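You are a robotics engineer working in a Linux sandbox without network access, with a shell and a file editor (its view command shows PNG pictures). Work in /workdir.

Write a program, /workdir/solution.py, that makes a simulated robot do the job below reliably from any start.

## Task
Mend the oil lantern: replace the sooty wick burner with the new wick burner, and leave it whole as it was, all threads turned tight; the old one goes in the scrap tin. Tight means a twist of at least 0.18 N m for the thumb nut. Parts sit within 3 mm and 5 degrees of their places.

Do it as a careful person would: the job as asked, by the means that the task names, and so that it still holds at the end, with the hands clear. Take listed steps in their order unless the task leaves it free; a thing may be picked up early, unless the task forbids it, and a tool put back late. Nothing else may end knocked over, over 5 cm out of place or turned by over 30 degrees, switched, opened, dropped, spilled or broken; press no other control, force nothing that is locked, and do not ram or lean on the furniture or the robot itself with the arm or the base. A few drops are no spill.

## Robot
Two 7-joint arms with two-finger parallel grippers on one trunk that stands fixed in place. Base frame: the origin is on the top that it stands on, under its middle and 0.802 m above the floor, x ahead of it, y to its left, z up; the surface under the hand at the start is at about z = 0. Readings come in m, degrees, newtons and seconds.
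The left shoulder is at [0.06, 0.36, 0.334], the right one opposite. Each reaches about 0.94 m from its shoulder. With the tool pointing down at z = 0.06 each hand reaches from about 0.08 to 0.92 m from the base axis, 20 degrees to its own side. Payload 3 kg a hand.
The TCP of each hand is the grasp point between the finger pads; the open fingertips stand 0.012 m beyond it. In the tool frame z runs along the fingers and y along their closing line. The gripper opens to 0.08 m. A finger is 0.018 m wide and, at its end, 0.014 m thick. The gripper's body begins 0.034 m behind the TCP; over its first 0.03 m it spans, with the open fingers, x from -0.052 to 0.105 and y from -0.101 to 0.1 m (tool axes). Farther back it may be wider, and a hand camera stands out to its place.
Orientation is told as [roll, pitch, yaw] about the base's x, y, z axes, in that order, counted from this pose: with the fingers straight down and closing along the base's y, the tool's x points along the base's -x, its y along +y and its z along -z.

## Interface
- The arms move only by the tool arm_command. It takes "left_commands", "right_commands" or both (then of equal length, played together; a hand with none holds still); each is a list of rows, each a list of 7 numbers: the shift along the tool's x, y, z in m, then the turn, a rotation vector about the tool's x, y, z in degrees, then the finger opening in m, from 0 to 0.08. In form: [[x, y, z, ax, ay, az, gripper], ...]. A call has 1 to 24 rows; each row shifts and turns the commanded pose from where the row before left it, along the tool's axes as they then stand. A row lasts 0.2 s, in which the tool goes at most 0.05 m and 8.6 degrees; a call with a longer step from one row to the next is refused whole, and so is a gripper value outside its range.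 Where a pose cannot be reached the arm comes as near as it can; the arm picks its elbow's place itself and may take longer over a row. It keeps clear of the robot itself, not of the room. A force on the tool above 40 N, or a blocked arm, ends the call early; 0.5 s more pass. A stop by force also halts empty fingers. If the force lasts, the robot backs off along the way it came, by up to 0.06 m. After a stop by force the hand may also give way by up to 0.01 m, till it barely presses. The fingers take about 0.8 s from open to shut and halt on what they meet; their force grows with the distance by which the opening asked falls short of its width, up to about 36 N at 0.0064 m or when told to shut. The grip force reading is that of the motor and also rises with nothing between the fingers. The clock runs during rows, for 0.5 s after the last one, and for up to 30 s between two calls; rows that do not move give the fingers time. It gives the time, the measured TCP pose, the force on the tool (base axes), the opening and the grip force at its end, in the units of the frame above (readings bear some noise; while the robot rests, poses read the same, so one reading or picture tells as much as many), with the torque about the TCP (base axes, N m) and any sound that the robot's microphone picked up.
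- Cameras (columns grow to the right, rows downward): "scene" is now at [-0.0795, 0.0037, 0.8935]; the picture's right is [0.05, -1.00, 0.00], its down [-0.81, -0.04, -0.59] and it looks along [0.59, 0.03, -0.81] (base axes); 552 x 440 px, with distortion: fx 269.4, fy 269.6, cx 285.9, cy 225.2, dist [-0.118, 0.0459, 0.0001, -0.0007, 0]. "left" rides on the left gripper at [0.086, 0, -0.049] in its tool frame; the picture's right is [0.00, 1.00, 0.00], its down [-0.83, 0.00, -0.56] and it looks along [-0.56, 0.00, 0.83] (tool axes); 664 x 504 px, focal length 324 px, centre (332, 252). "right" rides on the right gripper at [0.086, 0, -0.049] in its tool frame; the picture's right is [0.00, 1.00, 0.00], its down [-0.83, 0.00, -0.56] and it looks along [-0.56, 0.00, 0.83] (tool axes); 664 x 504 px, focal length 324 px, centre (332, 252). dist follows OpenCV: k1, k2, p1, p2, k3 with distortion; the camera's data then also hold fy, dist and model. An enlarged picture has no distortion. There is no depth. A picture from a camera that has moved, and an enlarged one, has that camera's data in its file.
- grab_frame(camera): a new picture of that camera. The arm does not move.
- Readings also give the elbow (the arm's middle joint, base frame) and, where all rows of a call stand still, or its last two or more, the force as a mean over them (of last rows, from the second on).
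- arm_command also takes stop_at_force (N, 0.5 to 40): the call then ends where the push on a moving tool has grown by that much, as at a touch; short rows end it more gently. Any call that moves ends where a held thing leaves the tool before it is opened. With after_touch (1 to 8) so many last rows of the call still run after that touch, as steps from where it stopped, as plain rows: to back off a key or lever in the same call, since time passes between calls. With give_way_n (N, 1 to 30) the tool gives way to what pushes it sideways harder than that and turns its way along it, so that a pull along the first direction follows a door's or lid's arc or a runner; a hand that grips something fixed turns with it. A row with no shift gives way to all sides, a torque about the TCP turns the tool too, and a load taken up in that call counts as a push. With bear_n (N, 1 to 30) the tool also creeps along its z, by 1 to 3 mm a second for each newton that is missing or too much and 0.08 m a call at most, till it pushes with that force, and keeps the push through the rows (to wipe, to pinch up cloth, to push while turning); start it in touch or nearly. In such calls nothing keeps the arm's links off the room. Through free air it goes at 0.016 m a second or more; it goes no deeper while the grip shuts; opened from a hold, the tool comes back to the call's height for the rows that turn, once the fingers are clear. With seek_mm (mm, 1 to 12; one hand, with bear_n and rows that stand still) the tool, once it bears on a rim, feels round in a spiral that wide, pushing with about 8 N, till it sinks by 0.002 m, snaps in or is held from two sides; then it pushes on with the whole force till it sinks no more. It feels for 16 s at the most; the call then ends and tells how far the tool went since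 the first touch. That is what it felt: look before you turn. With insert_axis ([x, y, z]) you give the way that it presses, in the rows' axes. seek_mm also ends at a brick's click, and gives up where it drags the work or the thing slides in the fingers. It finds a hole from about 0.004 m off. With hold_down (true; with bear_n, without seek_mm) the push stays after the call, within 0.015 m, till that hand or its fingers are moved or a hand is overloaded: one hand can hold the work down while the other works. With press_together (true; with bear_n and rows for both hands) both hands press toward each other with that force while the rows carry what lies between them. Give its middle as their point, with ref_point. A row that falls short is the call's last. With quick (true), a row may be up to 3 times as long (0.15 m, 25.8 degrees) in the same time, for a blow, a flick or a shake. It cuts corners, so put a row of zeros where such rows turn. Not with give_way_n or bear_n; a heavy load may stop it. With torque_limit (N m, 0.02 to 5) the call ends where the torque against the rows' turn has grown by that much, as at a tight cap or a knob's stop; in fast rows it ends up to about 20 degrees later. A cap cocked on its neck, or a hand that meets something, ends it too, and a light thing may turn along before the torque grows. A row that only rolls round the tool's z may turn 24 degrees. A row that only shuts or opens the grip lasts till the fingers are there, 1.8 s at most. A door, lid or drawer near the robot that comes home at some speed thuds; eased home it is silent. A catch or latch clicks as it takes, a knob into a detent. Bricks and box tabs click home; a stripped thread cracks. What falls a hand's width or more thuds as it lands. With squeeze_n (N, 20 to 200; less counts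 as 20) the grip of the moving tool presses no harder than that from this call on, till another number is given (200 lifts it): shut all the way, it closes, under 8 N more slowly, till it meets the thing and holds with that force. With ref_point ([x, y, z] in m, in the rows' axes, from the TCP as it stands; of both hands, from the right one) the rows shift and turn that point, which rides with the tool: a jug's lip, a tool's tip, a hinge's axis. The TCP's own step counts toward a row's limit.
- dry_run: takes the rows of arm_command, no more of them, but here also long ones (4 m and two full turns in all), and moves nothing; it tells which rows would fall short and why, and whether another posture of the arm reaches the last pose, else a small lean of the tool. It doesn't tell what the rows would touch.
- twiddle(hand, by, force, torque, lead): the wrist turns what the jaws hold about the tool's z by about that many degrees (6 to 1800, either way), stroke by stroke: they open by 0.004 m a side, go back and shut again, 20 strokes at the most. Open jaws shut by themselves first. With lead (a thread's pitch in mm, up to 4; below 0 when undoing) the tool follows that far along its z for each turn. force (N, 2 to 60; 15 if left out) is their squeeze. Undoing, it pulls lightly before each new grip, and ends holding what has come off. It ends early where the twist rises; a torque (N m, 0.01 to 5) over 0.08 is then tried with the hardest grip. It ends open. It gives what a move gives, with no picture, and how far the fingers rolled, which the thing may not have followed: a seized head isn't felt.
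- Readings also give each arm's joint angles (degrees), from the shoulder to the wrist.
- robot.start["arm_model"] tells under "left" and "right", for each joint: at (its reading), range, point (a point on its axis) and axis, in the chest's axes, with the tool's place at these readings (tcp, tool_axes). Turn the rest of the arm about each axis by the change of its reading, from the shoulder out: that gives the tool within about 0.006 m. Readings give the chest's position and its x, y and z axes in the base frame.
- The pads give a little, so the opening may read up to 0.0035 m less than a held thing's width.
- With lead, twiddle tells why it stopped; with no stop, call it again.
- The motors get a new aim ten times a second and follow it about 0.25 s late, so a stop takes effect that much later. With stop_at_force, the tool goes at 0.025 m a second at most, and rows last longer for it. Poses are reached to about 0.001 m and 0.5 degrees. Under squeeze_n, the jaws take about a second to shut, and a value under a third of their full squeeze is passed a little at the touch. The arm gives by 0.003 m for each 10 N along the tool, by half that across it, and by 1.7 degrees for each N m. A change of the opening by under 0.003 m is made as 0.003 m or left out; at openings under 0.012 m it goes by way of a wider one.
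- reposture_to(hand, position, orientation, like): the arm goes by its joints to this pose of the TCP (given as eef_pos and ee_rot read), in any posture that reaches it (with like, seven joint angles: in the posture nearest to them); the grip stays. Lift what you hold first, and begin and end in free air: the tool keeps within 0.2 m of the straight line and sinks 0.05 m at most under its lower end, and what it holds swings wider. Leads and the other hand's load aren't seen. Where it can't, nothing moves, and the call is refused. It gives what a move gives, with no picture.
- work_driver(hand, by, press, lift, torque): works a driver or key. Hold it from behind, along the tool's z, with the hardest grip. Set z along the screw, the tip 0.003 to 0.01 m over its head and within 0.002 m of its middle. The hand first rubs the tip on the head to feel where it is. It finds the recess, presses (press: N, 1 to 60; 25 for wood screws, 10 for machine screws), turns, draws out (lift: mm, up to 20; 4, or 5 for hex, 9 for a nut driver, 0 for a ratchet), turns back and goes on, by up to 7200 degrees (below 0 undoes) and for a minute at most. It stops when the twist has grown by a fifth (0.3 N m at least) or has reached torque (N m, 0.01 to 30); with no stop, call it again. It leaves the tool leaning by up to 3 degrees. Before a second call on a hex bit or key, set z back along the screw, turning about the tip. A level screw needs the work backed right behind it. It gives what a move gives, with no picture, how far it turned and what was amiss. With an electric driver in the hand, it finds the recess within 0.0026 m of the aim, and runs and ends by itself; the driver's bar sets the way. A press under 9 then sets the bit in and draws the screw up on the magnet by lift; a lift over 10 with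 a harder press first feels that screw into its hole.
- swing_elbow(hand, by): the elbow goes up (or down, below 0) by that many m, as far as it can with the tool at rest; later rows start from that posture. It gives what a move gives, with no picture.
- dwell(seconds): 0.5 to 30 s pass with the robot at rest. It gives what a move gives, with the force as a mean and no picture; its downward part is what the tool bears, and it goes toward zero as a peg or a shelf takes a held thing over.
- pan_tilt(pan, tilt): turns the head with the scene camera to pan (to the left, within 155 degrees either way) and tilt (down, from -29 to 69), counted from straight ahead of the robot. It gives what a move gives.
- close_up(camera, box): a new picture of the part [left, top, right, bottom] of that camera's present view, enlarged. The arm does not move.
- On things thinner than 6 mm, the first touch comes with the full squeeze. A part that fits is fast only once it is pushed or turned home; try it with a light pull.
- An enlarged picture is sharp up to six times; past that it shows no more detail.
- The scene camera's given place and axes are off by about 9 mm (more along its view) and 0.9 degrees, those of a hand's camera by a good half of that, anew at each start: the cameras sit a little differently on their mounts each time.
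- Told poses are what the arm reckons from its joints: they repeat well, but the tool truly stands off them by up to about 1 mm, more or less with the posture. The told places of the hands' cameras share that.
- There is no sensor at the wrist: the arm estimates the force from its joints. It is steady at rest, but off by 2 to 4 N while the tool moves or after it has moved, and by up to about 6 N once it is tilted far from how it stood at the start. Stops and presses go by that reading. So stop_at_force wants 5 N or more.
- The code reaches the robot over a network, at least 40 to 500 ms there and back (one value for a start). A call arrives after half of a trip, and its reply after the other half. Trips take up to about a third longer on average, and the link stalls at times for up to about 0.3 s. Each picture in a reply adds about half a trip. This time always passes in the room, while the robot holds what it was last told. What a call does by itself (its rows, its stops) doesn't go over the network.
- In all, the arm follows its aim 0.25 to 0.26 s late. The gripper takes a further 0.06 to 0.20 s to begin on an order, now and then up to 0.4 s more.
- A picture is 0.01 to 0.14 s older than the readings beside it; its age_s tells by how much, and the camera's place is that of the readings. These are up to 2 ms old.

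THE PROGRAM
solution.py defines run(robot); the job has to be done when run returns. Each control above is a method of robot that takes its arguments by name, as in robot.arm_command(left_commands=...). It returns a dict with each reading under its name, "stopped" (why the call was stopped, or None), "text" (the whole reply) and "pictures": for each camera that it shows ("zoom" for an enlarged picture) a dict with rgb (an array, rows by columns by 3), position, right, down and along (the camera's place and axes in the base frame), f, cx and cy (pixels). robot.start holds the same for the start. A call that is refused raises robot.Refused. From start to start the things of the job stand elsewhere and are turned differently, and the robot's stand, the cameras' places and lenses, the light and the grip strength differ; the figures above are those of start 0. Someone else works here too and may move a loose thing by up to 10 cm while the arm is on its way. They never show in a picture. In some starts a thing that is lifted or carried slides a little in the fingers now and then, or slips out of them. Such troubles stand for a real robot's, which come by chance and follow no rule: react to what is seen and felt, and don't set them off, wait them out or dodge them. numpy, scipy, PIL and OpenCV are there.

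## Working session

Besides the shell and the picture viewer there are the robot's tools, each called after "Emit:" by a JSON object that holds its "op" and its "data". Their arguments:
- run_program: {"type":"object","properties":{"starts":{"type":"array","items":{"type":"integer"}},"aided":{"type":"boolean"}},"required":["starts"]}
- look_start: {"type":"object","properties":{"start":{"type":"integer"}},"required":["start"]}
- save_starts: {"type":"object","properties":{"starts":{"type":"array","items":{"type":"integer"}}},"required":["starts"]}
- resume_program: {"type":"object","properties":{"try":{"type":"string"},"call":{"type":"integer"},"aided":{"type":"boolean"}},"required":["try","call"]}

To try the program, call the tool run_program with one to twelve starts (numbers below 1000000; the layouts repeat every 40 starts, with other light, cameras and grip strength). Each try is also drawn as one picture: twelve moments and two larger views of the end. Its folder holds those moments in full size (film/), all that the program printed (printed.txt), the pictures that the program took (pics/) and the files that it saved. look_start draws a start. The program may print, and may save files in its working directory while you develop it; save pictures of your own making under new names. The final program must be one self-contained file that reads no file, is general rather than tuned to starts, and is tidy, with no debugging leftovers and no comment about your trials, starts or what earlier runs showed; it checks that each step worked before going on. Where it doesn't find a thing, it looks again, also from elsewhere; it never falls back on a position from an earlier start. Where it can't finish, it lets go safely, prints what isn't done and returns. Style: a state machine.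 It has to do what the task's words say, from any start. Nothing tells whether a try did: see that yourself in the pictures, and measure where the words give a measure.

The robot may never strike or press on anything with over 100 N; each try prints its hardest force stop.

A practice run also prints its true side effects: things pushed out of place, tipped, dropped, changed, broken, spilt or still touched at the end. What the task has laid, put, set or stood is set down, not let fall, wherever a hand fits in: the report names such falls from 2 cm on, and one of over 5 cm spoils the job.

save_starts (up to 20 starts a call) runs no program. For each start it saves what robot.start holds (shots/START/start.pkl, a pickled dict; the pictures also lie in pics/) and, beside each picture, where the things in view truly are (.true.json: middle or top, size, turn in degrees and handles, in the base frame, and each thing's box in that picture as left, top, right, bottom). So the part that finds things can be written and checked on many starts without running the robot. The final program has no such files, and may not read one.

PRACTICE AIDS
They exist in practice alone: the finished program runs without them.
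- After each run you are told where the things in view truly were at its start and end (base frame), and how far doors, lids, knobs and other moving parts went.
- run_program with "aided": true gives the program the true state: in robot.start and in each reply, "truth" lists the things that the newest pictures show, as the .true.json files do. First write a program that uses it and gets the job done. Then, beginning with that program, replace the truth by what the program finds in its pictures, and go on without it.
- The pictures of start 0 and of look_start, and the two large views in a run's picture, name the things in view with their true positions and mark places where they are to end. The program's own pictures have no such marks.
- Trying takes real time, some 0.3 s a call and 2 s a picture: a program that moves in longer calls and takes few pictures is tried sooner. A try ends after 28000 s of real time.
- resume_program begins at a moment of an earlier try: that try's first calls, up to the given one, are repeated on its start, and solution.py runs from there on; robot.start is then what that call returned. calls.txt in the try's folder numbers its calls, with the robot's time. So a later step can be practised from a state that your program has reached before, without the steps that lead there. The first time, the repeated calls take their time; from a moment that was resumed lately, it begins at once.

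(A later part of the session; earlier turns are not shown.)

```bash
cd /workdir && sed -n 860,1280p dev/core.py
```

```text
        return cells[np.argmax(np.minimum(room, 0.005) - 0.02 * norm(cells - self.lantern[:3, 3], axis=1))]

    def way_to_stand(self, thing, grasp):
        """The pose of the hand that sets a stray thing down in the open.

        The thing comes upright if this grip allows it. Else it is laid with room for a grip that will,
        even if it rolls a little.
        """
        kind, pitch = thing.kind, best_pitch(thing.kind, grasp)[0]
        down = stance((0, 0, 0), pitch=pitch)
        middle = carry(down @ grasp, (0, 0, kind.height / 2))
        down[:3, 3] = *-middle[:2], max(-lowest(kind.shape, down @ grasp), LOWEST_GRIP) + 0.002
        laid, poses = down @ grasp, [down]
        if laid[2, 2] < 0.5:
            again = stance(grip_point(kind, laid), heading_of(-laid[:3, 2]), PITCHES[0])
            poses += [again @ rigid((0, rolled, 0)) for rolled in (-0.025, 0.025)]
        cells, room = self.open_cells(thing, 0.025, briefly=len(poses) > 1)
        ways = []
        for index in np.argsort(-room)[:150]:
            obstacles = self.obstacles(thing, cells[index])
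            for turn in np.arange(-75, 91 if abs(pitch) > 35 else 166, 30):
                if (turn + yaw_of(poses[-1]) + 60) % 360 < 230:
                    frame = stance(cells[index], self.bearing(cells[index]) + turn)
                    spare = min(self.clearance(frame @ pose, kind.gap, obstacles) for pose in poses)
                    ways.append((min(spare, 0.018) + 0.1 * min(room[index], 0.02) - 1e-5 * abs(turn), frame @ down))
        return max(ways, key=lambda way: way[0])[1]


# --------------------------------------------------------------------------------------------- job

class State(Enum):
    SURVEY = auto()
    CALIBRATE = auto()
    TAKE_STOCK = auto()
    NEXT_TASK = auto()
    UNSCREW = auto()
    TAKE_OFF = auto()
    APPROACH = auto()
    PICK_UP = auto()
    PARK = auto()
    SCRAP = auto()
    FIT = auto()
    SCREW_DOWN = auto()
    TIGHTEN = auto()
    INSPECT = auto()
    FIND_LANTERN = auto()
    HUNT = auto()
    RETRIEVE = auto()
    SHOVE = auto()
    STRIP = auto()
    STAND_UP = auto()
    TURN_BACK = auto()
    GIVE_UP = auto()
    WITHDRAW = auto()
    DONE = auto()


Task = namedtuple("Task", "thing goal")

SURVEY_PLACES = [(0.47, -0.33, 0.42), (0.47, -0.15, 0.42), (0.47, 0.03, 0.42)]
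EASY_PLACE, EASY_POSTURE = (0.72, -0.36, 0.33), (0, 24, 0, 88, 0, 68, 0)
IDLE_PLACE = (0.42, 0.47, 0.42)  # of the left hand
PECKS = [rigid((*0.00045 * np.sqrt(k) * unit(137.5 * k), 0), (0, 0, (0, 0.8, -0.8)[k % 3])) for k in range(14)]
TIGHT = 0.2  # N m
MAX_TURN = 22  # by which the lantern may be left turned
MAX_VISITS = 16  # to one state, for one task
MAX_SETBACKS = 40


class Job:
    """The state machine. Each state is the method of that name, and gives the state to go on with."""

    def __init__(self, robot):
        self.robot = robot
        self.hand = Hand(robot, "right")
        shoulder = np.add(robot.start["chest position"], robot.start["arm_model"]["right"]["point"][0])
        self.bench = bench = Bench(shoulder[:2])
        self.mount, self.grey = np.eye(4), np.full(3, 180.0)
        self.overview, self.offsets, self.doubtful = [], [], []
        self.held, self.grasp = None, None
        self.first_yaw, self.lantern_lost = None, False
        self.visits, self.setbacks = Counter(), 0
        self.tasks = [Task(thing, State.PARK) for thing in (*bench.nuts, bench.hood, bench.chimney)]
        self.tasks += [Task(bench.old, State.SCRAP)]
        self.tasks += [Task(thing, State.FIT) for thing in (bench.new, bench.chimney, bench.hood, *bench.nuts)]

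    def run(self):
        state = State.SURVEY
        while state is not State.DONE:
            self.visits[state] += state is not State.NEXT_TASK
            if self.visits[state] > MAX_VISITS:
                state = State.DONE if state is State.WITHDRAW else State.GIVE_UP
                continue
            try:
                state = getattr(self, state.name.lower())()
            except (Setback, ValueError, self.robot.Refused) as trouble:
                print(f"{state.name}: {trouble}")
                state = self.after_setback(state)

    def after_setback(self, state):
        self.hand.rows, self.hand.aim = [], self.hand.pose
        self.setbacks += 1
        if state is State.WITHDRAW:
            return state
        if self.setbacks > MAX_SETBACKS:
            return State.GIVE_UP
        return State.SURVEY if self.bench.tin is None else State.NEXT_TASK

    def task_done(self):
        self.tasks.pop(0)
        self.visits.clear()
        self.doubtful, self.bench.blocked, self.bench.gutter = [], [], GUTTER
        return State.NEXT_TASK

    # ---- looking

    def look(self):
        """Takes a picture. The camera's told place is rid of its steady offset from the arm's readings."""
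        picture = self.robot.grab_frame(camera="right")["pictures"]["right"]
        self.offsets.append(picture["position"] - carry(self.hand.pose, LENS))
        hand = rigid(self.offsets[-1] - np.median(self.offsets, 0)) @ self.hand.pose
        view = View(picture, hand, self.mount, self.grey)
        for face in finger_faces(self.hand.width):
            view.screen(carry(hand, face))
        return view

    def look_at(self, place, yaw):
        """Takes a picture of a place from a little way off, at this yaw. The hand stays over the board."""
        board = self.bench.board
        spot = carry(inv(board), np.r_[place[:2] - 0.06 * unit(yaw), self.travel_height()])
        spot[:2] = spot[:2].clip(0.03 - BOARD_HALF, BOARD_HALF + (0.04, -0.03))
        self.travel(self.bench.leaning(carry(board, spot), yaw))
        return self.look()

    def look_around(self, place, turn=0):
        return [self.look_at(place, self.bench.bearing(place) + turn + side) for side in (-70, 40, 150)]

    def look_over_table(self):
        views = []
        for place in sorted(SURVEY_PLACES, key=lambda place: norm(place - self.hand.aim[:3, 3])):
            self.travel(stance(place))
            views.append(self.look())
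        return views

    def see_lantern(self, view):
        """Brings the lantern's pose up to date; tells how far it was off."""
        shape, before = self.bench.lantern_shape(), self.bench.lantern
        seen = fit([view], shape, before, TURNING, spans=(4, 3, 2))
        if seen.quality < 0.6:
            guesses = [before @ stance((0, 0, 0), turn) for turn in ticks(20, 4)]
            other = locate([view], shape, guesses, lattice(ticks(0.02, 0.002), ticks(0.02, 0.002)), TURNING, blur=2)
            seen = max(seen, other, key=lambda sighting: sighting.quality)
        if seen.quality < 0.48:
            self.lantern_lost = True
            raise Setback("the lantern is not where it was")
        self.bench.lantern = seen.pose
        return norm((seen.pose - before)[:2, 3])

    def see_held(self, view):
        """Measures how the held thing sits in the fingers, then screens it off in the view."""
        thing, hand = self.held, view.hand
        shifts = lattice(ticks(0.006, 0.001), (0,), ticks(0.009, 0.001)) @ hand[:3, :3].T
        slack = np.array((0.001, 0.005, 0.005, 3, 1, 3) if thing.kind is HOOD else (0.005, 0.001, 0.005, 0.3, 2, 0))
        seen = locate([view], thing.kind.shape, [hand @ self.grasp], shifts, slack * (1, 1, 1, 0, 0, 1), blur=2)
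        guesses = [hand @ stance((0, 0, 0), yaw, pitch) @ self.grasp
                   for pitch in ticks(21, 3) for yaw in ticks(28 * (thing.kind is HOOD), 4)]
        swung = locate([view], thing.kind.shape, guesses, shifts, slack, blur=2, tries=6)
        if swung.quality > seen.quality + 0.08:
            seen = swung
        if seen.quality < max(thing.kind.sure, 0.3):
            thing.astray = True
            raise Setback(f"cannot make out the {thing.name} in the fingers")
        self.grasp = inv(hand) @ seen.pose
        for part in thing.kind.shape:
            view.screen(carry(seen.pose, part.points))

    def see_standing(self, thing, view, leeway=0.02):
        """Checks that a loose, upright thing stands about where it should, and brings its pose up to date."""
        yaws = yaw_of(thing.pose) + ticks(20, 10) if thing.kind is HOOD else None
        seen = search([view], thing.kind.silhouette, [thing.pose[:3, 3]], yaws, reach=0.013)
        if seen.quality < thing.kind.sure or norm((seen.pose - thing.pose)[:2, 3]) > leeway:
            thing.astray = True
            thing.missed += 1
            raise Setback(f"the {thing.name} does not stand where it should")
        thing.pose = seen.pose

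    def see_seated(self, thing, views):
        """Measures a thing on its seat; gives its pose."""
        seen = fit(views, thing.kind.shape, self.bench.seat_of(thing), RISING, (10, 6, 3, 2))
        if seen.quality < 0.75 * thing.kind.sure:
            thing.pose, thing.fitted, thing.astray = self.bench.seat_of(thing), False, True
            self.lantern_lost = True
            raise Setback(f"cannot make out the {thing.name} on its seat")
        if thing.kind is NUT:
            thing.rise = seen.pose[2, 3] - (self.bench.lantern @ thing.seat)[2, 3]
        return seen.pose

    def see_fallen(self, thing, views, places, tilts=range(0, 181, 30)):
        """Seeks a thing any way up, at these places and on the lantern, but not where its like are known to be."""
        bench, shape, cue = self.bench, thing.kind.silhouette, thing.kind.shape[0].cue
        seated = fit(views, thing.kind.shape, bench.seat_of(thing), RISING, (6, 4, 3, 2))
        avoid = [points_of(other.kind.shape, bench.pose_of(other)).mean(0) for other in bench.things
                 if other is not thing and other.kind.shape[0].cue == cue]
        if cue in ("green", "glass"):
            greens = placed(FRAME, bench.lantern)
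            if thing is not bench.hood:
                greens += placed(HOOD.shape, bench.pose_of(bench.hood))
            for view, part in product(views, greens):
                view.paint_out(part.points)

        def credible(pose):
            in_view = sum(view.shows(view.pixels(points_of(shape, pose))).mean() for view in views)
            return bench.could_rest(thing, pose) * min(in_view / 2, 1)

        offsets = ticks(0.05, 0.004)
        seen = locate(views, shape, bench.ways_to_lie(thing, places, tilts), lattice(offsets, offsets), FREE,
                      tries=24, avoid=avoid + self.doubtful, credible=credible)
        if seated.quality > max(seen.quality - 0.05, thing.kind.plain):
            return seated
        return seen._replace(pose=right_way_up(seen.pose, thing.pose)) if thing is bench.chimney else seen

    # ---- moving

    def travel_height(self):
        return self.bench.lantern_top() + 0.025 + (norm(self.grasp[:3, 3]) if self.held else 0.012)

    def go(self, target, pace=0.04, **options):
        """Goes straight to the target; where it is stopped, it backs away along the way it came."""
        start = self.hand.aim
        stopped = self.hand.move(target, min(pace, 0.02) if self.held else pace, **options)
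        self.check_grip()
        if stopped:
            self.bench.blocked.append(target)
            self.hand.move(start, 0.01, stop_at_force=20)
            raise Setback("the hand was stopped on its way")

    def rise(self, pace=0.04):
        if self.hand.aim[2, 3] < self.travel_height() - 0.002:
            self.go(raised(self.hand.aim, self.travel_height() - self.hand.aim[2, 3]), pace)

    def travel(self, target):
        """Goes up, across over the top of the lantern, and down to the target. Far out, the hand comes in to turn."""
        self.rise()
        bench, start, end = self.bench, self.hand.aim, raised(target, max(self.travel_height() - target[2, 3], 0))
        way = np.linspace(coordinates(start), coordinates(end), 9)[1:-1]
        if any(bench.spare_reach(stance(point[:3], *point[3:])) < -0.01 for point in way):
            for pose in (start, end):
                self.go(stance(bench.drawn_in(pose[:3, 3], REACH - 0.03), yaw_of(pose)))
        self.go(end)
        if target[2, 3] < self.travel_height() - 0.001:
            self.go(target)

    def unwind(self):
        """Brings the arm back to an easy posture, high over the table, if its elbow or wrist has wound round."""
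        joints = self.hand.reading("joint angles")
        if abs(joints[2]) > (60 if self.held else 35) or not -205 < joints[6] < 115:
            self.rise()
            self.hand.move(stance(EASY_PLACE), 0.02)
            with suppress(self.robot.Refused):
                self.hand.reposture(EASY_PLACE, EASY_POSTURE)
            self.check_grip()

    def check_grip(self):
        thing = self.held
        if thing and ("left the tool" in str(self.hand.reply["stopped"]) or self.hand.width < 0.45 * thing.kind.width):
            self.held, thing.pose, thing.astray, thing.fell = None, self.hand.pose @ self.grasp, True, True
            raise Setback(f"the {thing.name} slipped out of the fingers")

    def pinch(self, thing):
        width = self.hand.grip(0.0, squeeze_n=thing.kind.squeeze)
        if not (0.5 < width / thing.kind.width < 1.7 if thing.astray else abs(width - thing.kind.width) < 0.004):
            thing.astray = not thing.fitted
            self.lantern_lost |= thing.fitted
            raise Setback(f"the fingers did not close on the {thing.name}")
        return width

    def take(self, thing, pose, target):
        """Brings the open fingers round the thing at this pose, takes hold of it and lifts it, unless it is caught."""
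        self.go(target, 0.005, stop_at_force=8)
        self.pinch(thing)
        self.now_holding(thing, pose)
        caught = self.hand.move(self.hand.aim @ rigid((0, 0, 0.05 if thing.astray else 0.02)), 0.003, stop_at_force=10)
        self.check_grip()
        if caught:
            self.hand.move(target, 0.003, stop_at_force=20)
            self.open_fingers()
            thing.astray = self.lantern_lost = True
            raise Setback(f"the {thing.name} is caught on something")
        self.rise(0.01)

    def now_holding(self, thing, pose):
        if thing.kind is not HOOD and not thing.astray:
            pose = stance(pose[:3, 3], yaw_of(self.hand.pose))
        self.held, self.grasp = thing, inv(self.hand.pose) @ pose
        thing.pose, thing.fitted, thing.fell, thing.missed = pose, False, False, 0

    def lower(self, target, beyond=0.002):
        """Lowers the held thing till it bears, twice if that was early; tells how far above the target that was."""
        for _ in range(2):
            self.hand.press(self.hand.aim[2, 3] - target[2, 3] + beyond, 5)
            self.check_grip()
            short = self.hand.pose[2, 3] - target[2, 3]
            if short < 0.0015:
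                break
        return short

    def set_down(self, target, floor):
        """Sets the held thing down by touch, on a floor at this height, with the hand over this target.

        If it touches early at one place after another, nothing is in its way: it has slid down in the fingers.
        """
        thing, leeway = self.held, 0.012 * min(1 + len(self.bench.blocked), 5)
        gap = min(lowest(thing.kind.shape, target @ self.grasp), target[2, 3] - 0.015) - floor
        target = raised(target, -gap)
        self.travel(raised(target, leeway + 0.035))
        self.go(raised(target, leeway + 0.01), 0.005, stop_at_force=8)
        if self.lower(target, 0.008) > leeway:
            self.bench.blocked.append(target)
            raise Setback(f"the {thing.name} touches down too early")
        pose = self.hand.pose @ self.grasp
        thing.pose = pose if thing.astray else stance((*pose[:2, 3], floor), yaw_of(pose))
        self.let_go()

    def open_fingers(self):
        self.hand.row_to(raised(self.hand.aim, max(self.hand.pose[2, 3] - self.hand.aim[2, 3], 0)))
        self.hand.grip(self.held.kind.gap)
        self.held = None

    def let_go(self):
        kind = self.held.kind
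        self.open_fingers()
        self.go(raised(self.hand.aim, kind.height - kind.grip + 0.035), 0.01)

    def holding_at(self, pose, yaw):
        """The pose of the hand, at about this yaw, that brings the held thing to that upright pose."""
        return stance(pose[:3, 3], yaw + 90 * round(yaw_of(self.grasp) / 90)) @ inv(self.grasp)

    def hover_over(self, thing):
        self.travel(stance(thing.pose[:3, 3] + (0, 0, thing.kind.height + 0.035), self.bench.pick_yaw(thing)))

    def hover_at_seat(self, thing, turn=0):
        """Brings the hand over a thing's seat and checks where the lantern is; gives the yaw to work at.

        With something in it, the hand goes a little farther, so that the camera sees past that.
        """
        bench, beyond = self.bench, rigid((0.025 + 0.3 * thing.kind.height if self.held else 0, 0, 0))
        for _ in range(3):
            over = *bench.seat_of(thing)[:2, 3], self.travel_height()
            self.travel(stance(over, bench.seat_yaw(thing) + turn) @ beyond)
            view = self.look()
            if self.held:
                self.see_held(view)
            if self.see_lantern(view) < 0.004:
                return bench.seat_yaw(thing) + turn
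        raise Setback("the lantern does not keep still")

    def feel_in(self, target, lead_in):
        """Tries the held thing on its seat at one spot after another; tells whether it went in."""
        for peck in PECKS:
            above = raised(target, lead_in + 0.004) @ peck
            if self.hand.aim[2, 3] < above[2, 3]:
                self.go(raised(self.hand.aim, above[2, 3] - self.hand.aim[2, 3]), 0.002)
            self.go(raised(above, 0.001), 0.002, stop_at_force=8)
            short = self.lower(target)
            if short < min(0.45 * lead_in, 0.003):
                return True
            if short > lead_in + 0.003:
                break
        return False

    def dip_in(self, target):
        """Leads the chimney into its ring edge first, so that the ring's wall centres it; tells whether it went in."""
        edge = target @ self.grasp @ rigid((0, 0.0275, 0))

        def tilted(slide, lift, tilt):
            return edge @ rigid((0, slide, lift), (-tilt, 0, 0)) @ inv(edge) @ target

        self.go(tilted(-0.004, CHIMNEY.lead_in + 0.004, 10), 0.003, stop_at_force=8)
        self.lower(tilted(-0.004, 0.005, 10))
        lift = self.hand.pose[2, 3] - tilted(-0.004, 0, 10)[2, 3] + 0.0005
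        for slide, tilt in ((0.001, 10), (0.0015, 5), (0.002, 0)):
            self.go(tilted(slide, lift, tilt), 0.002, stop_at_force=12)
        return self.lower(target) < 0.003

    # ---- working a nut

    def centre_on(self, nut, turn):
        """Measures the nut on its stud and brings the open fingers round it, at this turn from the posts' line."""
        for _ in range(3):
            view = self.look()
            self.see_lantern(view)
            pose = self.see_seated(nut, [view])
            yaws = self.bench.within_wrist(pose[:3, 3], [yaw_of(self.bench.lantern)], STROKE / 2 - 5)
            yaws = [yaw + turn for yaw in yaws if abs(yaw + turn - yaw_of(self.hand.aim)) < 60]
            if not yaws:
                raise Setback("the lantern has turned farther than the wrist can follow")
            target = stance(pose[:3, 3] + (0, 0, NUT.grip), yaws[0])
            if self.hand.aim[2, 3] - target[2, 3] < 0.01:
                self.go(target, 0.005)
                return pose
            self.go(target, 0.005, stop_at_force=8)
        raise Setback(f"the fingers do not get round the {nut.name}")

    def stroke(self, nut, angle, **limit):
        """Turns the nut, lets go and turns back; tells whether the limit cut that short."""
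        start = yaw_of(self.hand.aim)
        self.pinch(nut)
        self.hand.roll(angle)
        stopped = bool(limit) and self.hand.send(**limit)
        self.roll_back(start)
        return stopped

    def roll_back(self, yaw):
        self.hand.gap = NUT.gap
        self.hand.row()
        self.hand.roll(yaw - yaw_of(self.hand.aim))
        self.hand.send()

    def comes_free(self, nut, pose):
        """Lifts the nut a little. If the lantern comes along, it puts both back."""
        self.pinch(nut)
```

```bash
cd /workdir && sed -n 1280,1680p dev/core.py
```

```text
        self.pinch(nut)
        self.see_lantern(self.look())
        self.now_holding(nut, pose)
        start = self.hand.aim
        self.go(raised(start, 0.004), 0.001)
        view, shape = self.look(), self.bench.lantern_shape()
        view.screen(points_of(NUT.shape, view.hand @ self.grasp))
        stayed, came = (fit([view], shape, raised(self.bench.lantern, lift), TURNING, (4, 3, 2)) for lift in (0, 0.004))
        if came.quality > stayed.quality:
            self.go(start, 0.001)
            self.held, nut.fitted = None, True
            self.hand.grip(NUT.gap)
        return not nut.fitted

    def twist(self):
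        """Rolls the hand on by a small step; gives the torque that the wrist then reads."""
        self.hand.roll(-STROKE / 9, 5)
        self.hand.send()
        return self.hand.reading("wrist_torque")[2]

    def turn_till_tight(self, nut, idle):
        """Makes one stroke in small steps, bearing down so that the lantern stays put.

        The nut is tight once the wrist feels the twist and the nut holds against the hand, that is,
        its knurls force the jaws apart or the lantern stirs. To drag the lantern round takes more than that twist.
        """
        before, twists, widths = yaw_of(self.bench.lantern), [], [self.pinch(nut)]
        self.hand.row_to(raised(self.hand.aim, -0.0025))
        for step in range(9):
            twists.append(self.twist() - idle)
            widths.append(self.hand.width)
            if step % 2 or max(twists) > 0.75 * TIGHT:
                self.see_lantern(self.look())
                dragged = turn_between(yaw_of(self.bench.lantern), before)
                holds = widths[-1] - min(widths) > 0.0005 or dragged > 2.5
                if holds and max(twists) > TIGHT or dragged > 8:
                    return True
        return False

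    # ---- states of the job

    def survey(self):
        """Moves the left hand out of the way, and finds the board and the lantern."""
        bench = self.bench
        Hand(self.robot, "left").move(stance(IDLE_PLACE))
        self.travel(stance(SURVEY_PLACES[0]))
        self.mount, self.grey = np.eye(4), grey_of(self.robot.grab_frame(camera="right")["pictures"]["right"])
        self.overview = self.look_over_table()
        middles = lattice(0.62 + ticks(0.1, 0.1), ticks(0.2, 0.1) - 0.15, (LEVEL,))
        guesses = [stance(middle, yaw) for middle in middles for yaw in ticks(12, 3)]
        board = locate(self.overview, BOARD, guesses, lattice(ticks(0.05, 0.01), ticks(0.05, 0.01)), TURNING, blur=5)
        bench.board = board.pose
        view = self.overview[self.visits[State.SURVEY] % len(self.overview)]
        lantern = search([view], bench.lantern_shape(), bench.all_over(), np.arange(-20, 160, 15), blur=5)
        if board.quality < 0.1 or lantern.quality < 0.25:
            raise Setback("cannot find the lantern on the board")
        bench.lantern = lantern.pose
        return State.CALIBRATE

    def calibrate(self):
        """Finds where the camera really sits on the hand, from views of the lantern all round."""
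        bench, shape, views = self.bench, self.bench.lantern_shape(), []
        for yaw, aside, height in ((-20, 0.06, 0.29), (40, -0.06, 0.29), (110, 0.06, 0.27), (190, -0.05, 0.27),
                                   (160, 0, 0.23), (85, 0, 0.23), (10, 0, 0.23)):
            self.travel(bench.leaning(np.r_[bench.lantern[:2, 3] + aside * unit(yaw + 90), height], yaw))
            views.append(self.look())
            if len(views) == 1:
                bench.lantern = search(views, shape, [bench.lantern[:3, 3]], yaw_of(bench.lantern) + ticks(10, 5)).pose
        seen = fit(views, shape, bench.lantern, TURNING, (30, 30, 20, 15, 10, 6, 4, 3, 2, 2), (0.01,) * 3 + (1,) * 3)
        if seen.quality < 0.7:
            raise Setback("the views of the lantern do not agree")
        bench.lantern, self.mount = seen.pose, inv(views[0].told) @ views[0].camera
        self.first_yaw = yaw_of(seen.pose)
        self.overview += views
        return State.TAKE_STOCK

    def take_stock(self):
        """Finds the tin, the new burner and the bare parts of the board, and allots the parking spots."""
        bench, views = self.bench, self.overview
        for view in views:
            view.camera = view.told @ self.mount
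        bench.board = fit(views[:len(SURVEY_PLACES)], BOARD, bench.board, TURNING, (12, 8, 4, 2)).pose
        cells = carry(bench.board, lattice(*(ticks(half - 0.015, 0.005) for half in BOARD_HALF)))
        bare = np.zeros(len(cells), bool)
        for view in views:
            pixels = view.pixels(cells)
            bare |= view.shows(pixels) & (sample(view.cue("grey"), pixels[:, None])[:, 0] > 0.7)
            for part in bench.lantern_shape():
                view.screen(carry(bench.lantern, part.points))
        tin = search(views, TIN, bench.all_over(), np.arange(0, 180, 15), blur=5)
        if tin.quality < 0.3:
            raise Setback("cannot find the scrap tin")
        new = search(views, NEW_BURNER.shape, bench.all_over())
        bench.tin, bench.new.pose, bench.new.astray = tin.pose, new.pose, new.quality < NEW_BURNER.sure
        if not bench.new.astray:
            bare |= norm(cells - new.pose[:3, 3], axis=1) < NEW_BURNER.radius + 0.006
        bench.clutter = cells[~bare, :2]
        for thing in (bench.chimney, bench.hood, *bench.nuts):
            thing.spot = bench.free_spot(thing)
        return State.NEXT_TASK

    def next_task(self):
        """Chooses the state for the first open task, from how its thing now lies."""
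        if not self.tasks:
            return State.FIND_LANTERN if self.lantern_lost else State.INSPECT
        thing, goal = self.tasks[0]
        if not self.held and self.hand.gap != thing.kind.gap:
            self.hand.grip(thing.kind.gap)
        self.rise(0.01)
        self.unwind()
        if self.lantern_lost:
            return State.FIND_LANTERN
        if self.held:
            return State.STAND_UP if thing.astray and goal is not State.SCRAP else goal
        if thing.astray:
            return State.HUNT
        if not thing.fitted:
            return State.APPROACH
        if thing.kind is NUT:
            return State.SCREW_DOWN if goal is State.FIT else State.UNSCREW
        return self.task_done() if goal is State.FIT and not thing.fell else State.TAKE_OFF

    def unscrew(self):
        """Runs a nut up its stud, and some strokes on to be sure. One that is at the top already is only lifted."""
        nut, goal = self.tasks[0]
        self.hover_at_seat(nut, -STROKE / 2)
        spare = None
        for _ in range(24):
            pose = self.centre_on(nut, -STROKE / 2)
            at_top = nut.rise > THREAD_LENGTH - 0.0007
            spare = 4 * (not at_top) if spare is None else spare - at_top
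            if spare <= 0 and self.comes_free(nut, pose):
                self.go(raised(self.hand.aim, 0.01), 0.002, stop_at_force=12)
                self.rise(0.01)
                return goal
            for _ in range(2):
                self.stroke(nut, STROKE)
        raise Setback(f"the {nut.name} does not come loose")

    def take_off(self):
        thing, goal = self.tasks[0]
        yaw = self.hover_at_seat(thing)
        seat = self.bench.seat_of(thing)
        self.take(thing, seat, stance(seat[:3, 3] + (0, 0, thing.kind.grip), yaw))
        return goal

    def approach(self):
        """Looks at a standing thing from a little way off, and again from right above it."""
        thing = self.tasks[0].thing
        self.see_standing(thing, self.look_at(thing.pose[:3, 3], self.bench.pick_yaw(thing)))
        if not self.bench.stands_free(thing):
            thing.missed += 1
            return State.HUNT
        self.hover_over(thing)
        self.see_standing(thing, self.look(), leeway=0.008)
        return State.PICK_UP

    def pick_up(self):
        thing, goal = self.tasks[0]
        self.take(thing, thing.pose, stance(thing.pose[:3, 3] + (0, 0, thing.kind.grip), yaw_of(self.hand.aim)))
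        return goal

    def park(self):
        """Stands the held thing on a bare spot of the board, and sees that it stays there."""
        thing = self.held
        thing.spot = self.bench.free_spot(thing)
        self.set_down(self.holding_at(rigid(thing.spot), self.bench.best_yaw(thing.spot, thing)), LEVEL)
        self.see_standing(thing, self.look())
        return self.task_done()

    def scrap(self):
        """Looks for the tin afresh and sets the held burner down in it."""
        bench, old = self.bench, self.held
        places = bench.tin[:3, 3] + lattice(ticks(0.1, 0.1), ticks(0.1, 0.1))
        views = [self.look_at(bench.tin[:3, 3], bench.bearing(bench.tin[:3, 3]))]
        if self.visits[State.SCRAP] > 1:
            views, places = views + self.look_over_table(), bench.all_over()
        seen = search(views, TIN, places, np.arange(0, 180, 15), blur=5)
        if seen.quality < 0.3:
            raise Setback("cannot find the scrap tin")
        bench.tin = seen.pose
        yaw = bench.best_yaw(bench.tin[:3, 3], old, [yaw_of(bench.tin) + 90])
        self.set_down(bench.leaning(bench.tin[:3, 3], yaw), LEVEL + TIN_FLOOR)
        if old.astray:
            return State.HUNT
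        self.see_standing(old, self.look())
        return self.task_done() if bench.is_in_tin(old) else State.HUNT

    def fit(self):
        """Feels the held thing into its seat. A nut is started on its thread before it is let go."""
        thing, bench = self.held, self.bench
        is_nut, lead_in = thing.kind is NUT, thing.kind.lead_in
        thing.rise = THREAD_LENGTH * is_nut
        yaw = self.hover_at_seat(thing, STROKE / 2 * is_nut)
        target = self.holding_at(bench.seat_of(thing), yaw)
        self.go(raised(target, self.hand.aim[2, 3] - target[2, 3]))
        self.go(raised(target, lead_in + 0.012), 0.005, stop_at_force=8)
        if not (self.dip_in(target) if thing is bench.chimney else self.feel_in(target, lead_in)):
            thing.astray = self.visits[State.FIT] % 2 == 0  # every other time, it is taken afresh
            raise Setback(f"the {thing.name} does not go into its place")
        thing.fitted = True
        if is_nut:
            axis = (self.hand.aim @ self.grasp)[:3, 3]
            for _ in range(12):
                self.hand.row_to(rigid(axis, (0, 0, -STROKE / 12)) @ rigid(-axis) @ self.hand.aim)
            self.hand.send()
            self.open_fingers()
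            self.roll_back(yaw)
            return State.SCREW_DOWN
        self.let_go()
        if thing is not bench.chimney:  # the glass does not show against the base; the hood's seating proves it
            self.see_seated(thing, [self.look()])
        return self.task_done()

    def screw_down(self):
        """Runs a nut down its stud, watching it sink, till it is nearly home."""
        nut = self.tasks[0].thing
        if norm(self.hand.aim[:3, 3] - self.bench.seat_of(nut)[:3, 3]) > 0.025:
            self.hover_at_seat(nut, STROKE / 2)
        rises, stiff = [], False
        while len(rises) < 5 or rises[-5] - rises[-1] > 0.0008:
            self.centre_on(nut, STROKE / 2)
            rises.append(nut.rise)
            if stiff or nut.rise < 0.0013:
                return State.TIGHTEN
            stiff = any(self.stroke(nut, -STROKE, torque_limit=0.35) and nut.rise < 0.002 for _ in range(2))
        if nut.rise < 0.002:
            return State.TIGHTEN
        print(f"The {nut.name} does not run down its thread, so it is started again.")
        return State.UNSCREW

    def tighten(self):
        """Reads the wrist's torque with open fingers, then twists the nut till it is tight and down."""
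        nut, start = self.tasks[0].thing, yaw_of(self.hand.aim)
        idle = np.mean([self.twist() for _ in range(9)])
        self.roll_back(start)
        for _ in range(12):
            tight = self.turn_till_tight(nut, idle)
            self.hand.grip(NUT.gap)
            self.roll_back(start)
            if tight:
                self.see_seated(nut, [self.look()])
                if nut.rise < 0.002:
                    self.rise(0.01)
                    nut.rise = 0.0
                    return self.task_done()
            self.centre_on(nut, STROKE / 2)
        raise Setback(f"the {nut.name} does not tighten")

    def inspect(self):
        """Looks at the finished lantern from all round, and takes up again what does not sit in its place."""
        bench = self.bench
        views = self.look_around(bench.lantern[:3, 3])
        self.see_lantern(views[1])
        for thing in (bench.hood, *bench.nuts):
            self.tasks.append(Task(thing, State.FIT))
            if abs(self.see_seated(thing, views) - bench.lantern @ thing.seat)[:3, 3].max() > 0.003:
                raise Setback(f"the {thing.name} does not sit in its place")
            self.tasks.pop()
        if abs(turn_between(self.first_yaw, yaw_of(bench.lantern))) > MAX_TURN:
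            return State.TURN_BACK
        print("The lantern is mended.")
        return State.WITHDRAW

    def withdraw(self):
        """Sets down what the hand still holds, and takes the hand out of the way."""
        self.unwind()
        if self.held:
            spot = self.bench.free_spot(self.held)
            self.set_down(stance(spot, self.bench.best_yaw(spot, self.held)), LEVEL)
        if self.hand.gap == 0:
            self.hand.grip(min(self.hand.width + 0.012, FULLY_OPEN))
        self.travel(stance(SURVEY_PLACES[0]))
        return State.DONE

    # ---- states for putting things right

    def find_lantern(self):
        """Seeks the lantern all over the board. Unless the nuts show otherwise, it has turned by the lesser way."""
        bench, shape = self.bench, self.bench.lantern_shape()
        yaws = yaw_of(bench.lantern) + ticks(90, 15)
        rough = search(self.look_over_table(), shape, bench.all_over(), yaws, blur=5).pose
        views = self.look_around(rough[:3, 3])
        same, opposite = (fit(views, shape, rough @ stance((0, 0, 0), turn), TURNING) for turn in (0, 180))
        seen = opposite if opposite.quality > same.quality + 0.04 else same
        if seen.quality < 0.3:
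            raise Setback("cannot find the lantern")
        bench.lantern, self.lantern_lost = seen.pose, False
        return State.NEXT_TASK

    def hunt(self):
        """Looks for a stray thing around its last place, then all over the table, and sees how it lies."""
        bench, (thing, goal), kind = self.bench, self.tasks[0], self.tasks[0].thing.kind
        thing.astray, place, turn = True, np.r_[thing.pose[:2, 3], LEVEL], -15 * (self.visits[State.HUNT] % 3)
        self.unwind()
        views = self.look_around(place, turn)
        seen = self.see_fallen(thing, views, place + lattice((-0.05, 0.05), (-0.05, 0.05)))
        if seen.quality < kind.plain:
            everywhere = bench.all_over(0.1) - (0, 0, LEVEL / 2)
            lead = self.see_fallen(thing, views + self.look_over_table(), everywhere, tilts=(0, 90))
            middle = points_of(kind.shape, lead.pose).mean(0)
            place = np.r_[middle[:2], LEVEL]
            there = self.see_fallen(thing, self.look_around(place, turn), [place, place - (0, 0, LEVEL)])
            seen = max(seen, there, key=lambda sighting: sighting.quality)
            if there.quality < kind.plain:
                self.doubtful = [*self.doubtful[-3:], middle]
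            if seen.quality < max(0.7 * kind.plain, kind.sure):
                raise Setback(f"cannot find the {thing.name}")
        thing.pose = seen.pose
        rear = points_of(kind.shape, inv(bench.board) @ thing.pose)[:, 0].min()
        bench.gutter = np.clip(0.005 - rear - BOARD_HALF[0], GUTTER, 3 * GUTTER)
        if bench.is_seated(thing):
            thing.fitted, thing.astray = True, False
            thing.rise = max(thing.pose[2, 3] - (bench.lantern @ thing.seat)[2, 3], 0) * (thing.kind is NUT)
            return State.NEXT_TASK
        if goal is State.SCRAP and bench.is_in_tin(thing):
            return State.RETRIEVE if thing.fell and bench.way_to_take(thing) is not None else self.task_done()
        if not bench.stands_free(thing):
            return State.RETRIEVE
        thing.pose, thing.astray = stance((*thing.pose[:2, 3], LEVEL), yaw_of(thing.pose)), False
        if goal is State.PARK and norm((thing.pose - bench.lantern)[:2, 3]) > ELBOW_ROOM + kind.radius:
            return self.task_done()
        if thing.missed < 2:
            return State.APPROACH
        self.hover_over(thing)  # it hardly shows in a single view, so the views from all round have to do
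        return State.PICK_UP

    def retrieve(self):
        """Takes hold of a stray thing as it lies, or first makes room for that."""
        thing, chimney = self.tasks[0].thing, self.bench.chimney
        thing.astray = True
        way = self.bench.way_to_take(thing)
        if way is None:
            if thing is not chimney and not chimney.fitted and norm((chimney.pose - thing.pose)[:2, 3]) < 0.12:
                self.tasks.insert(0, Task(chimney, State.PARK))
                raise Setback(f"the chimney stands too near the {thing.name}")
            return State.SHOVE
        target, gap = way
        self.hand.grip(gap)
        self.travel(raised(target @ rigid((0, 0, 0.05)), 0.03))
        self.go(target @ rigid((0, 0, 0.05)), 0.005, stop_at_force=8)
        self.take(thing, thing.pose, target)
        return State.NEXT_TASK

    def shove(self):
        """Pushes a thing that the fingers cannot get round into a better place."""
        bench, thing = self.bench, self.tasks[0].thing
        upturned = thing is bench.hood and tilt_of(thing.pose) > 130
        way = upturned and bench.way_to_tip(thing) or bench.way_to_shove(thing)
        if bench.hood.fitted and (way is None or self.visits[State.SHOVE] > 4):
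            return State.STRIP
        if way is None:
            raise Setback(f"there is no room to get at the {thing.name}")
        start, end = way
        self.hand.grip(0.0)
        self.travel(raised(start, 0.06))
        self.go(start, 0.005, stop_at_force=8)
        if self.hand.move(end, 0.004, stop_at_force=10):
            bench.blocked.append(end)
        thing.pose, self.lantern_lost = end @ inv(start) @ thing.pose, True
        self.go(start, 0.01)
        self.rise()
        return State.NEXT_TASK

    def strip(self):
        """Plans to take off whatever keeps the hand from a stray nut, to fetch it, and to go on from there."""
        bench, nut = self.bench, self.tasks[0].thing
        self.tasks = [*(Task(thing, State.PARK) for thing in (*bench.nuts, bench.hood, bench.chimney) if thing.fitted),
                      *(Task(thing, State.PARK) for thing in bench.nuts if thing.astray),
                      *(task for task in self.tasks if task.thing in (bench.old, bench.new)),
                      *(Task(thing, State.FIT) for thing in (bench.chimney, bench.hood, *bench.nuts))]
        self.visits.clear()
        raise Setback(f"the {nut.name} lies too close to the lantern, which is taken apart first")

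    def stand_up(self):
        self.set_down(self.bench.way_to_stand(self.held, self.grasp), LEVEL)
        return State.HUNT

    def turn_back(self):
        """Turns the whole lantern back by its knob, after the work on the nuts has dragged it round."""
        bench, turn = self.bench, turn_between(yaw_of(self.bench.lantern), self.first_yaw)
        knob = stance(bench.seat_of(bench.hood)[:3, 3] + (0, 0, HOOD.grip), bench.seat_yaw(bench.nuts[0]))
        self.hand.grip(HOOD.gap)
        self.travel(raised(knob, 0.04))
        self.go(knob, 0.005, stop_at_force=8)
        self.pinch(bench.hood)
        self.hand.roll(np.clip(turn, -40, 40), 2)
        self.hand.send()
        self.hand.grip(HOOD.gap)
        return State.FIND_LANTERN

    def give_up(self):
        for thing, goal in self.tasks:
            print(f"Not done: {goal.name.lower()} the {thing.name}.")
        if not self.tasks:
            print("Not done: the lantern did not pass the last look.")
        return State.WITHDRAW


def run(robot):
    Job(robot).run()
```

```bash
cd /workdir && cat dev/hook.py | head -120; ls runs | tail -20; ls runs/068_start24015 | head -20; cat dev/t42.py; cat dev/t8.py
```

```text
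# ======== dev hooks ========
import pickle as _pk, time as _tm, traceback as _tb
np.set_printoptions(precision=4, suppress=True, linewidth=220)
_LOG = open('log.txt', 'w')
_S = dict(n=0, truth=None, recs=[], t=0.0)
def _log(*a): print(*a, file=_LOG, flush=True)
_print = print
def print(*a, **k):
    _print(*a, **k)
    if 'file' not in k: _print('!!!!', *a, file=_LOG, flush=True)
def _fmt(p): return f"({p[0,3]*1000:.1f},{p[1,3]*1000:.1f},{p[2,3]*1000:.1f}) y{angles(p)[0]:.1f} p{angles(p)[1]:.1f} r{angles(p)[2]:.1f}"
_SH = {'lantern base': 'L', 'new wick burner': 'new', 'glass chimney': 'ch', 'lantern hood': 'hd', 'thumb nut': 'n', 'sooty wick burner': 'old', 'scrap tin': 'tin'}
class _Proxy:
    def __init__(s, r): s._r = r; s.start = r.start; s.Refused = r.Refused; s.last = {}
    def __getattr__(s, name):
        f = getattr(s._r, name)
        def call(**k):
            rep = f(**k); _S['n'] += 1
            if name in ('grab_frame', 'close_up'):
                for p in rep['pictures'].values(): p['n'] = _S['n']
                if 'truth' in rep:
                    _log(f"#{_S['n']} T", ' '.join(f"{_SH[t['name']]}({t['centre'][0]*1000:.0f},{t['centre'][1]*1000:.0f},{t['foot_top_z'][0]*1000:.0f} y{t['yaw']:.0f}{' t%d' % t['tilt'] if t['tilt'] else ''})" for t in rep['truth'] if t['name'] in _SH and 'centre' in t))
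                else: _log(f"#{_S['n']} pic")
            else:
                _S['t'] = rep['time_s']
                if name != 'arm_command': _log(f"#{_S['n']} {name} {k} J{rep['right_joint angles']} {rep['right_eef_pos']} {rep['right_ee_rot']} {rep['stopped']}")
            return rep
        return call
_vi = View.__init__
def _view_init(s, picture, hand, mount, grey):
    _vi(s, picture, hand, mount, grey); s.n = picture.get('n', 0); s.grey = grey; s.off = np.array(picture['position']) - s.told[:3, 3]
View.__init__ = _view_init
_send = Hand.send
def _send2(s, **o):
    aim = s.aim.copy(); n = len(s.rows); r = _send(s, **o); rep = s.reply
    extra = ' | '.join(l for l in rep['text'].split('\n') if not l.startswith(('chest', 'head', 'left', 'right', 'time', 'stops so far')))
    _log(f"#{_S['n']} {rep['time_s']:.0f}s {s.side[0]} {n}r {_fmt(aim)} e{np.round((s.pose-aim)[:3,3]*1000,1)} {np.round(angles(s.pose)-angles(aim),1)} F{s.reading('ft_force')} Tz{s.reading('wrist_torque')[2]} w{s.reading('width')*1000:.1f}/{s.gap*1000:.0f} J{','.join('%.0f' % j for j in s.reading('joint angles'))} {' '.join(f'{k[:4]}{v}' for k, v in o.items())} {extra.replace('(right hand)', '')[:110]}")
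    return r
Hand.send = _send2
_depth = [0]
def _wrapfit(f, name):
    def g(views, shape, *a, **k):
        _depth[0] += 1; t0 = _tm.process_time()
        try: r = f(views, shape, *a, **k)
        finally: _depth[0] -= 1
        if not _depth[0]:
            who = _tb.extract_stack()[-2].name; extra = f' tilt{tilt_of(r.pose):.0f} head{heading_of(r.pose[:3,2]):.0f} mid{np.round(points_of(shape, r.pose).mean(0)*1000)}' if who == 'see_fallen' else ''
            _log(f"    [{len(_S['recs'])}] {who}.{name} {[v.n for v in views]} {_fmt(r.pose)} q{r.quality:.2f} {_tm.process_time()-t0:.1f}s{extra}")
            _S['recs'].append(dict(who=who, name=name, views=[dict(n=v.n, camera=v.camera, told=v.told, hand=v.hand, off=v.off, grey=v.grey, screens=[h.corners for h in v.screens]) for v in views], shape=[tuple(p) for p in shape], args=a, kw={x: y for x, y in k.items() if x != 'credible'}, pose=r.pose, q=r.quality))
        return r
    return g
fit = _wrapfit(fit, 'fit'); locate = _wrapfit(locate, 'locate'); search = _wrapfit(search, 'search')
_RESUME = None; _SNAPS = {}
def _snap(s, name):
    import copy
    pick = lambda o: {k: v for k, v in vars(o).items() if isinstance(v, (np.ndarray, float, int)) or k in ('offsets', 'doubtful')}
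    th = s.bench.things
    _SNAPS[_S['n']] = copy.deepcopy(dict(state=name, job=pick(s), bench=pick(s.bench), things=[{k: v for k, v in vars(t).items() if k != 'kind'} for t in th],
        tasks=[(th.index(t), g.name) for t, g in s.tasks], held=th.index(s.held) if s.held else None, aim=s.hand.aim, gap=s.hand.gap))
def _restore(s):
    global _RESUME
    d, _RESUME = _RESUME, None
    th = s.bench.things
    vars(s).update(d['job']); vars(s.bench).update(d['bench'])
    for t, v in zip(th, d['things']): vars(t).update(v)
    s.tasks = [Task(th[i], State[g]) for i, g in d['tasks']]
    s.held = None if d['held'] is None else th[d['held']]
    s.hand.aim, s.hand.gap = d['aim'], d['gap']
    return _first(s, State[d['state'].upper()])
def _first(s, state): return state
def _wrapstate(name):
    f = getattr(Job, name)
    def g(s):
        _log(f"== {name.upper()} {s.tasks[0].thing.name if s.tasks else ''} t={_S['t']:.0f} call {_S['n']}")
        if name == 'survey' and _RESUME: return _restore(s)
        _snap(s, name)
        r = f(s)
        if name == 'calibrate': _log('mount', _fmt(s.mount))
        if name == 'take_stock': _log('spots', [t.spot for t in s.bench.things], 'clutter', len(s.bench.clutter))
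        return r
    setattr(Job, name, g)
for _st in State:
    if _st is not State.DONE: _wrapstate(_st.name.lower())
_sh = Job.see_held
def _sh2(s, *a, **k):
    r = _sh(s, *a, **k); _log('      grasp', _fmt(s.grasp)); return r
Job.see_held = _sh2
def run(robot):
    try: Job(_Proxy(robot)).run()
    except Exception:
        _log(_tb.format_exc()); raise
    finally: _pk.dump(_S['recs'], open('recs.pkl', 'wb')); _pk.dump(_SNAPS, open('snaps.pkl', 'wb'))
066_start121
066_start122
066_start123
066_start124
066_start125
066_start126
067_start20011
067_start21012
067_start22013
067_start23014
067_start24015
067_start25016
067_start26017
067_start27018
067_start28019
067_start29020
067_start30021
067_start31022
068_start21012
068_start24015
calls.txt
film
film.png
log.txt
pics
printed.txt
recs.pkl
snaps.pkl
solution.py
import glob,re,sys,numpy as np
rows=[]
for f in sorted(glob.glob('/workdir/runs/04[56]*/log.txt')+glob.glob('/workdir/runs/05[014]*/log.txt')+glob.glob('/workdir/runs/06[68]*/log.txt')):
    L=open(f).read().split('\n'); m=[l for l in L if l.startswith('mount')]
    if not m: continue
    out=[]
    for i,l in enumerate(L):
        if l.startswith('== FIT') and 'nut' in l:
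            j=i+1
            while j<len(L) and not L[j].startswith('== '): j+=1
            seg=L[i:j]; g=[s for s in seg if 'grasp' in s]
            if not g: continue
            n=sum(1 for s in seg if ' stop8' in s)-1
            fail=any('does not go' in s for s in seg)
            out.append(f"{re.search(r'grasp .([-0-9.]+)',g[-1]).group(1):>4}/{n}{'X' if fail else ''}")
    print(f.split('/')[-2][:16].ljust(16),m[-1][6:].ljust(38),' '.join(out[:6]))
from ov import *
import time
def load(r,call):
    S=pickle.load(open(rundir(r)+'/snaps.pkl','rb'))
    d=S[call];b=Bench(np.zeros(2));vars(b).update(d['bench'])
    for t,x in zip(b.things,d['things']): vars(t).update(x)
    return b
if __name__=='__main__':
    b=load('031_start21',283);t=time.time();h=b.way_to_take(b.new);print(coordinates(h),b.clearance(h,b.new),time.time()-t, np.sum(norm(b.clutter-(.657,-.346),axis=1)<.03))
    for d in sorted(glob.glob('/workdir/runs/031*')):
        r=d.split('/')[-1];b=load(r,24)
        for t in b.things: t.spot=None
        out=[]
        for t in (b.chimney,b.hood,*b.nuts):
            t.spot=b.free_spot(t);out.append(b.open_cells(t)[1].max())
        # all parked
        for t in (b.chimney,b.hood,*b.nuts): t.pose=stance(t.spot);t.fitted=False
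        tp=[]
        for t in (b.nuts[0],b.new,b.chimney):
            spot,yaw=b.turning_place(t);place=spot+(0,0,t.kind.grip)
            tp.append((np.round(spot[:2],2),round(yaw),[round(1000*b.clearance(stance(place,yaw,p),t)) for p in PITCHES[[0,-1]]]))
        print(r,np.round(out,3),tp)
```

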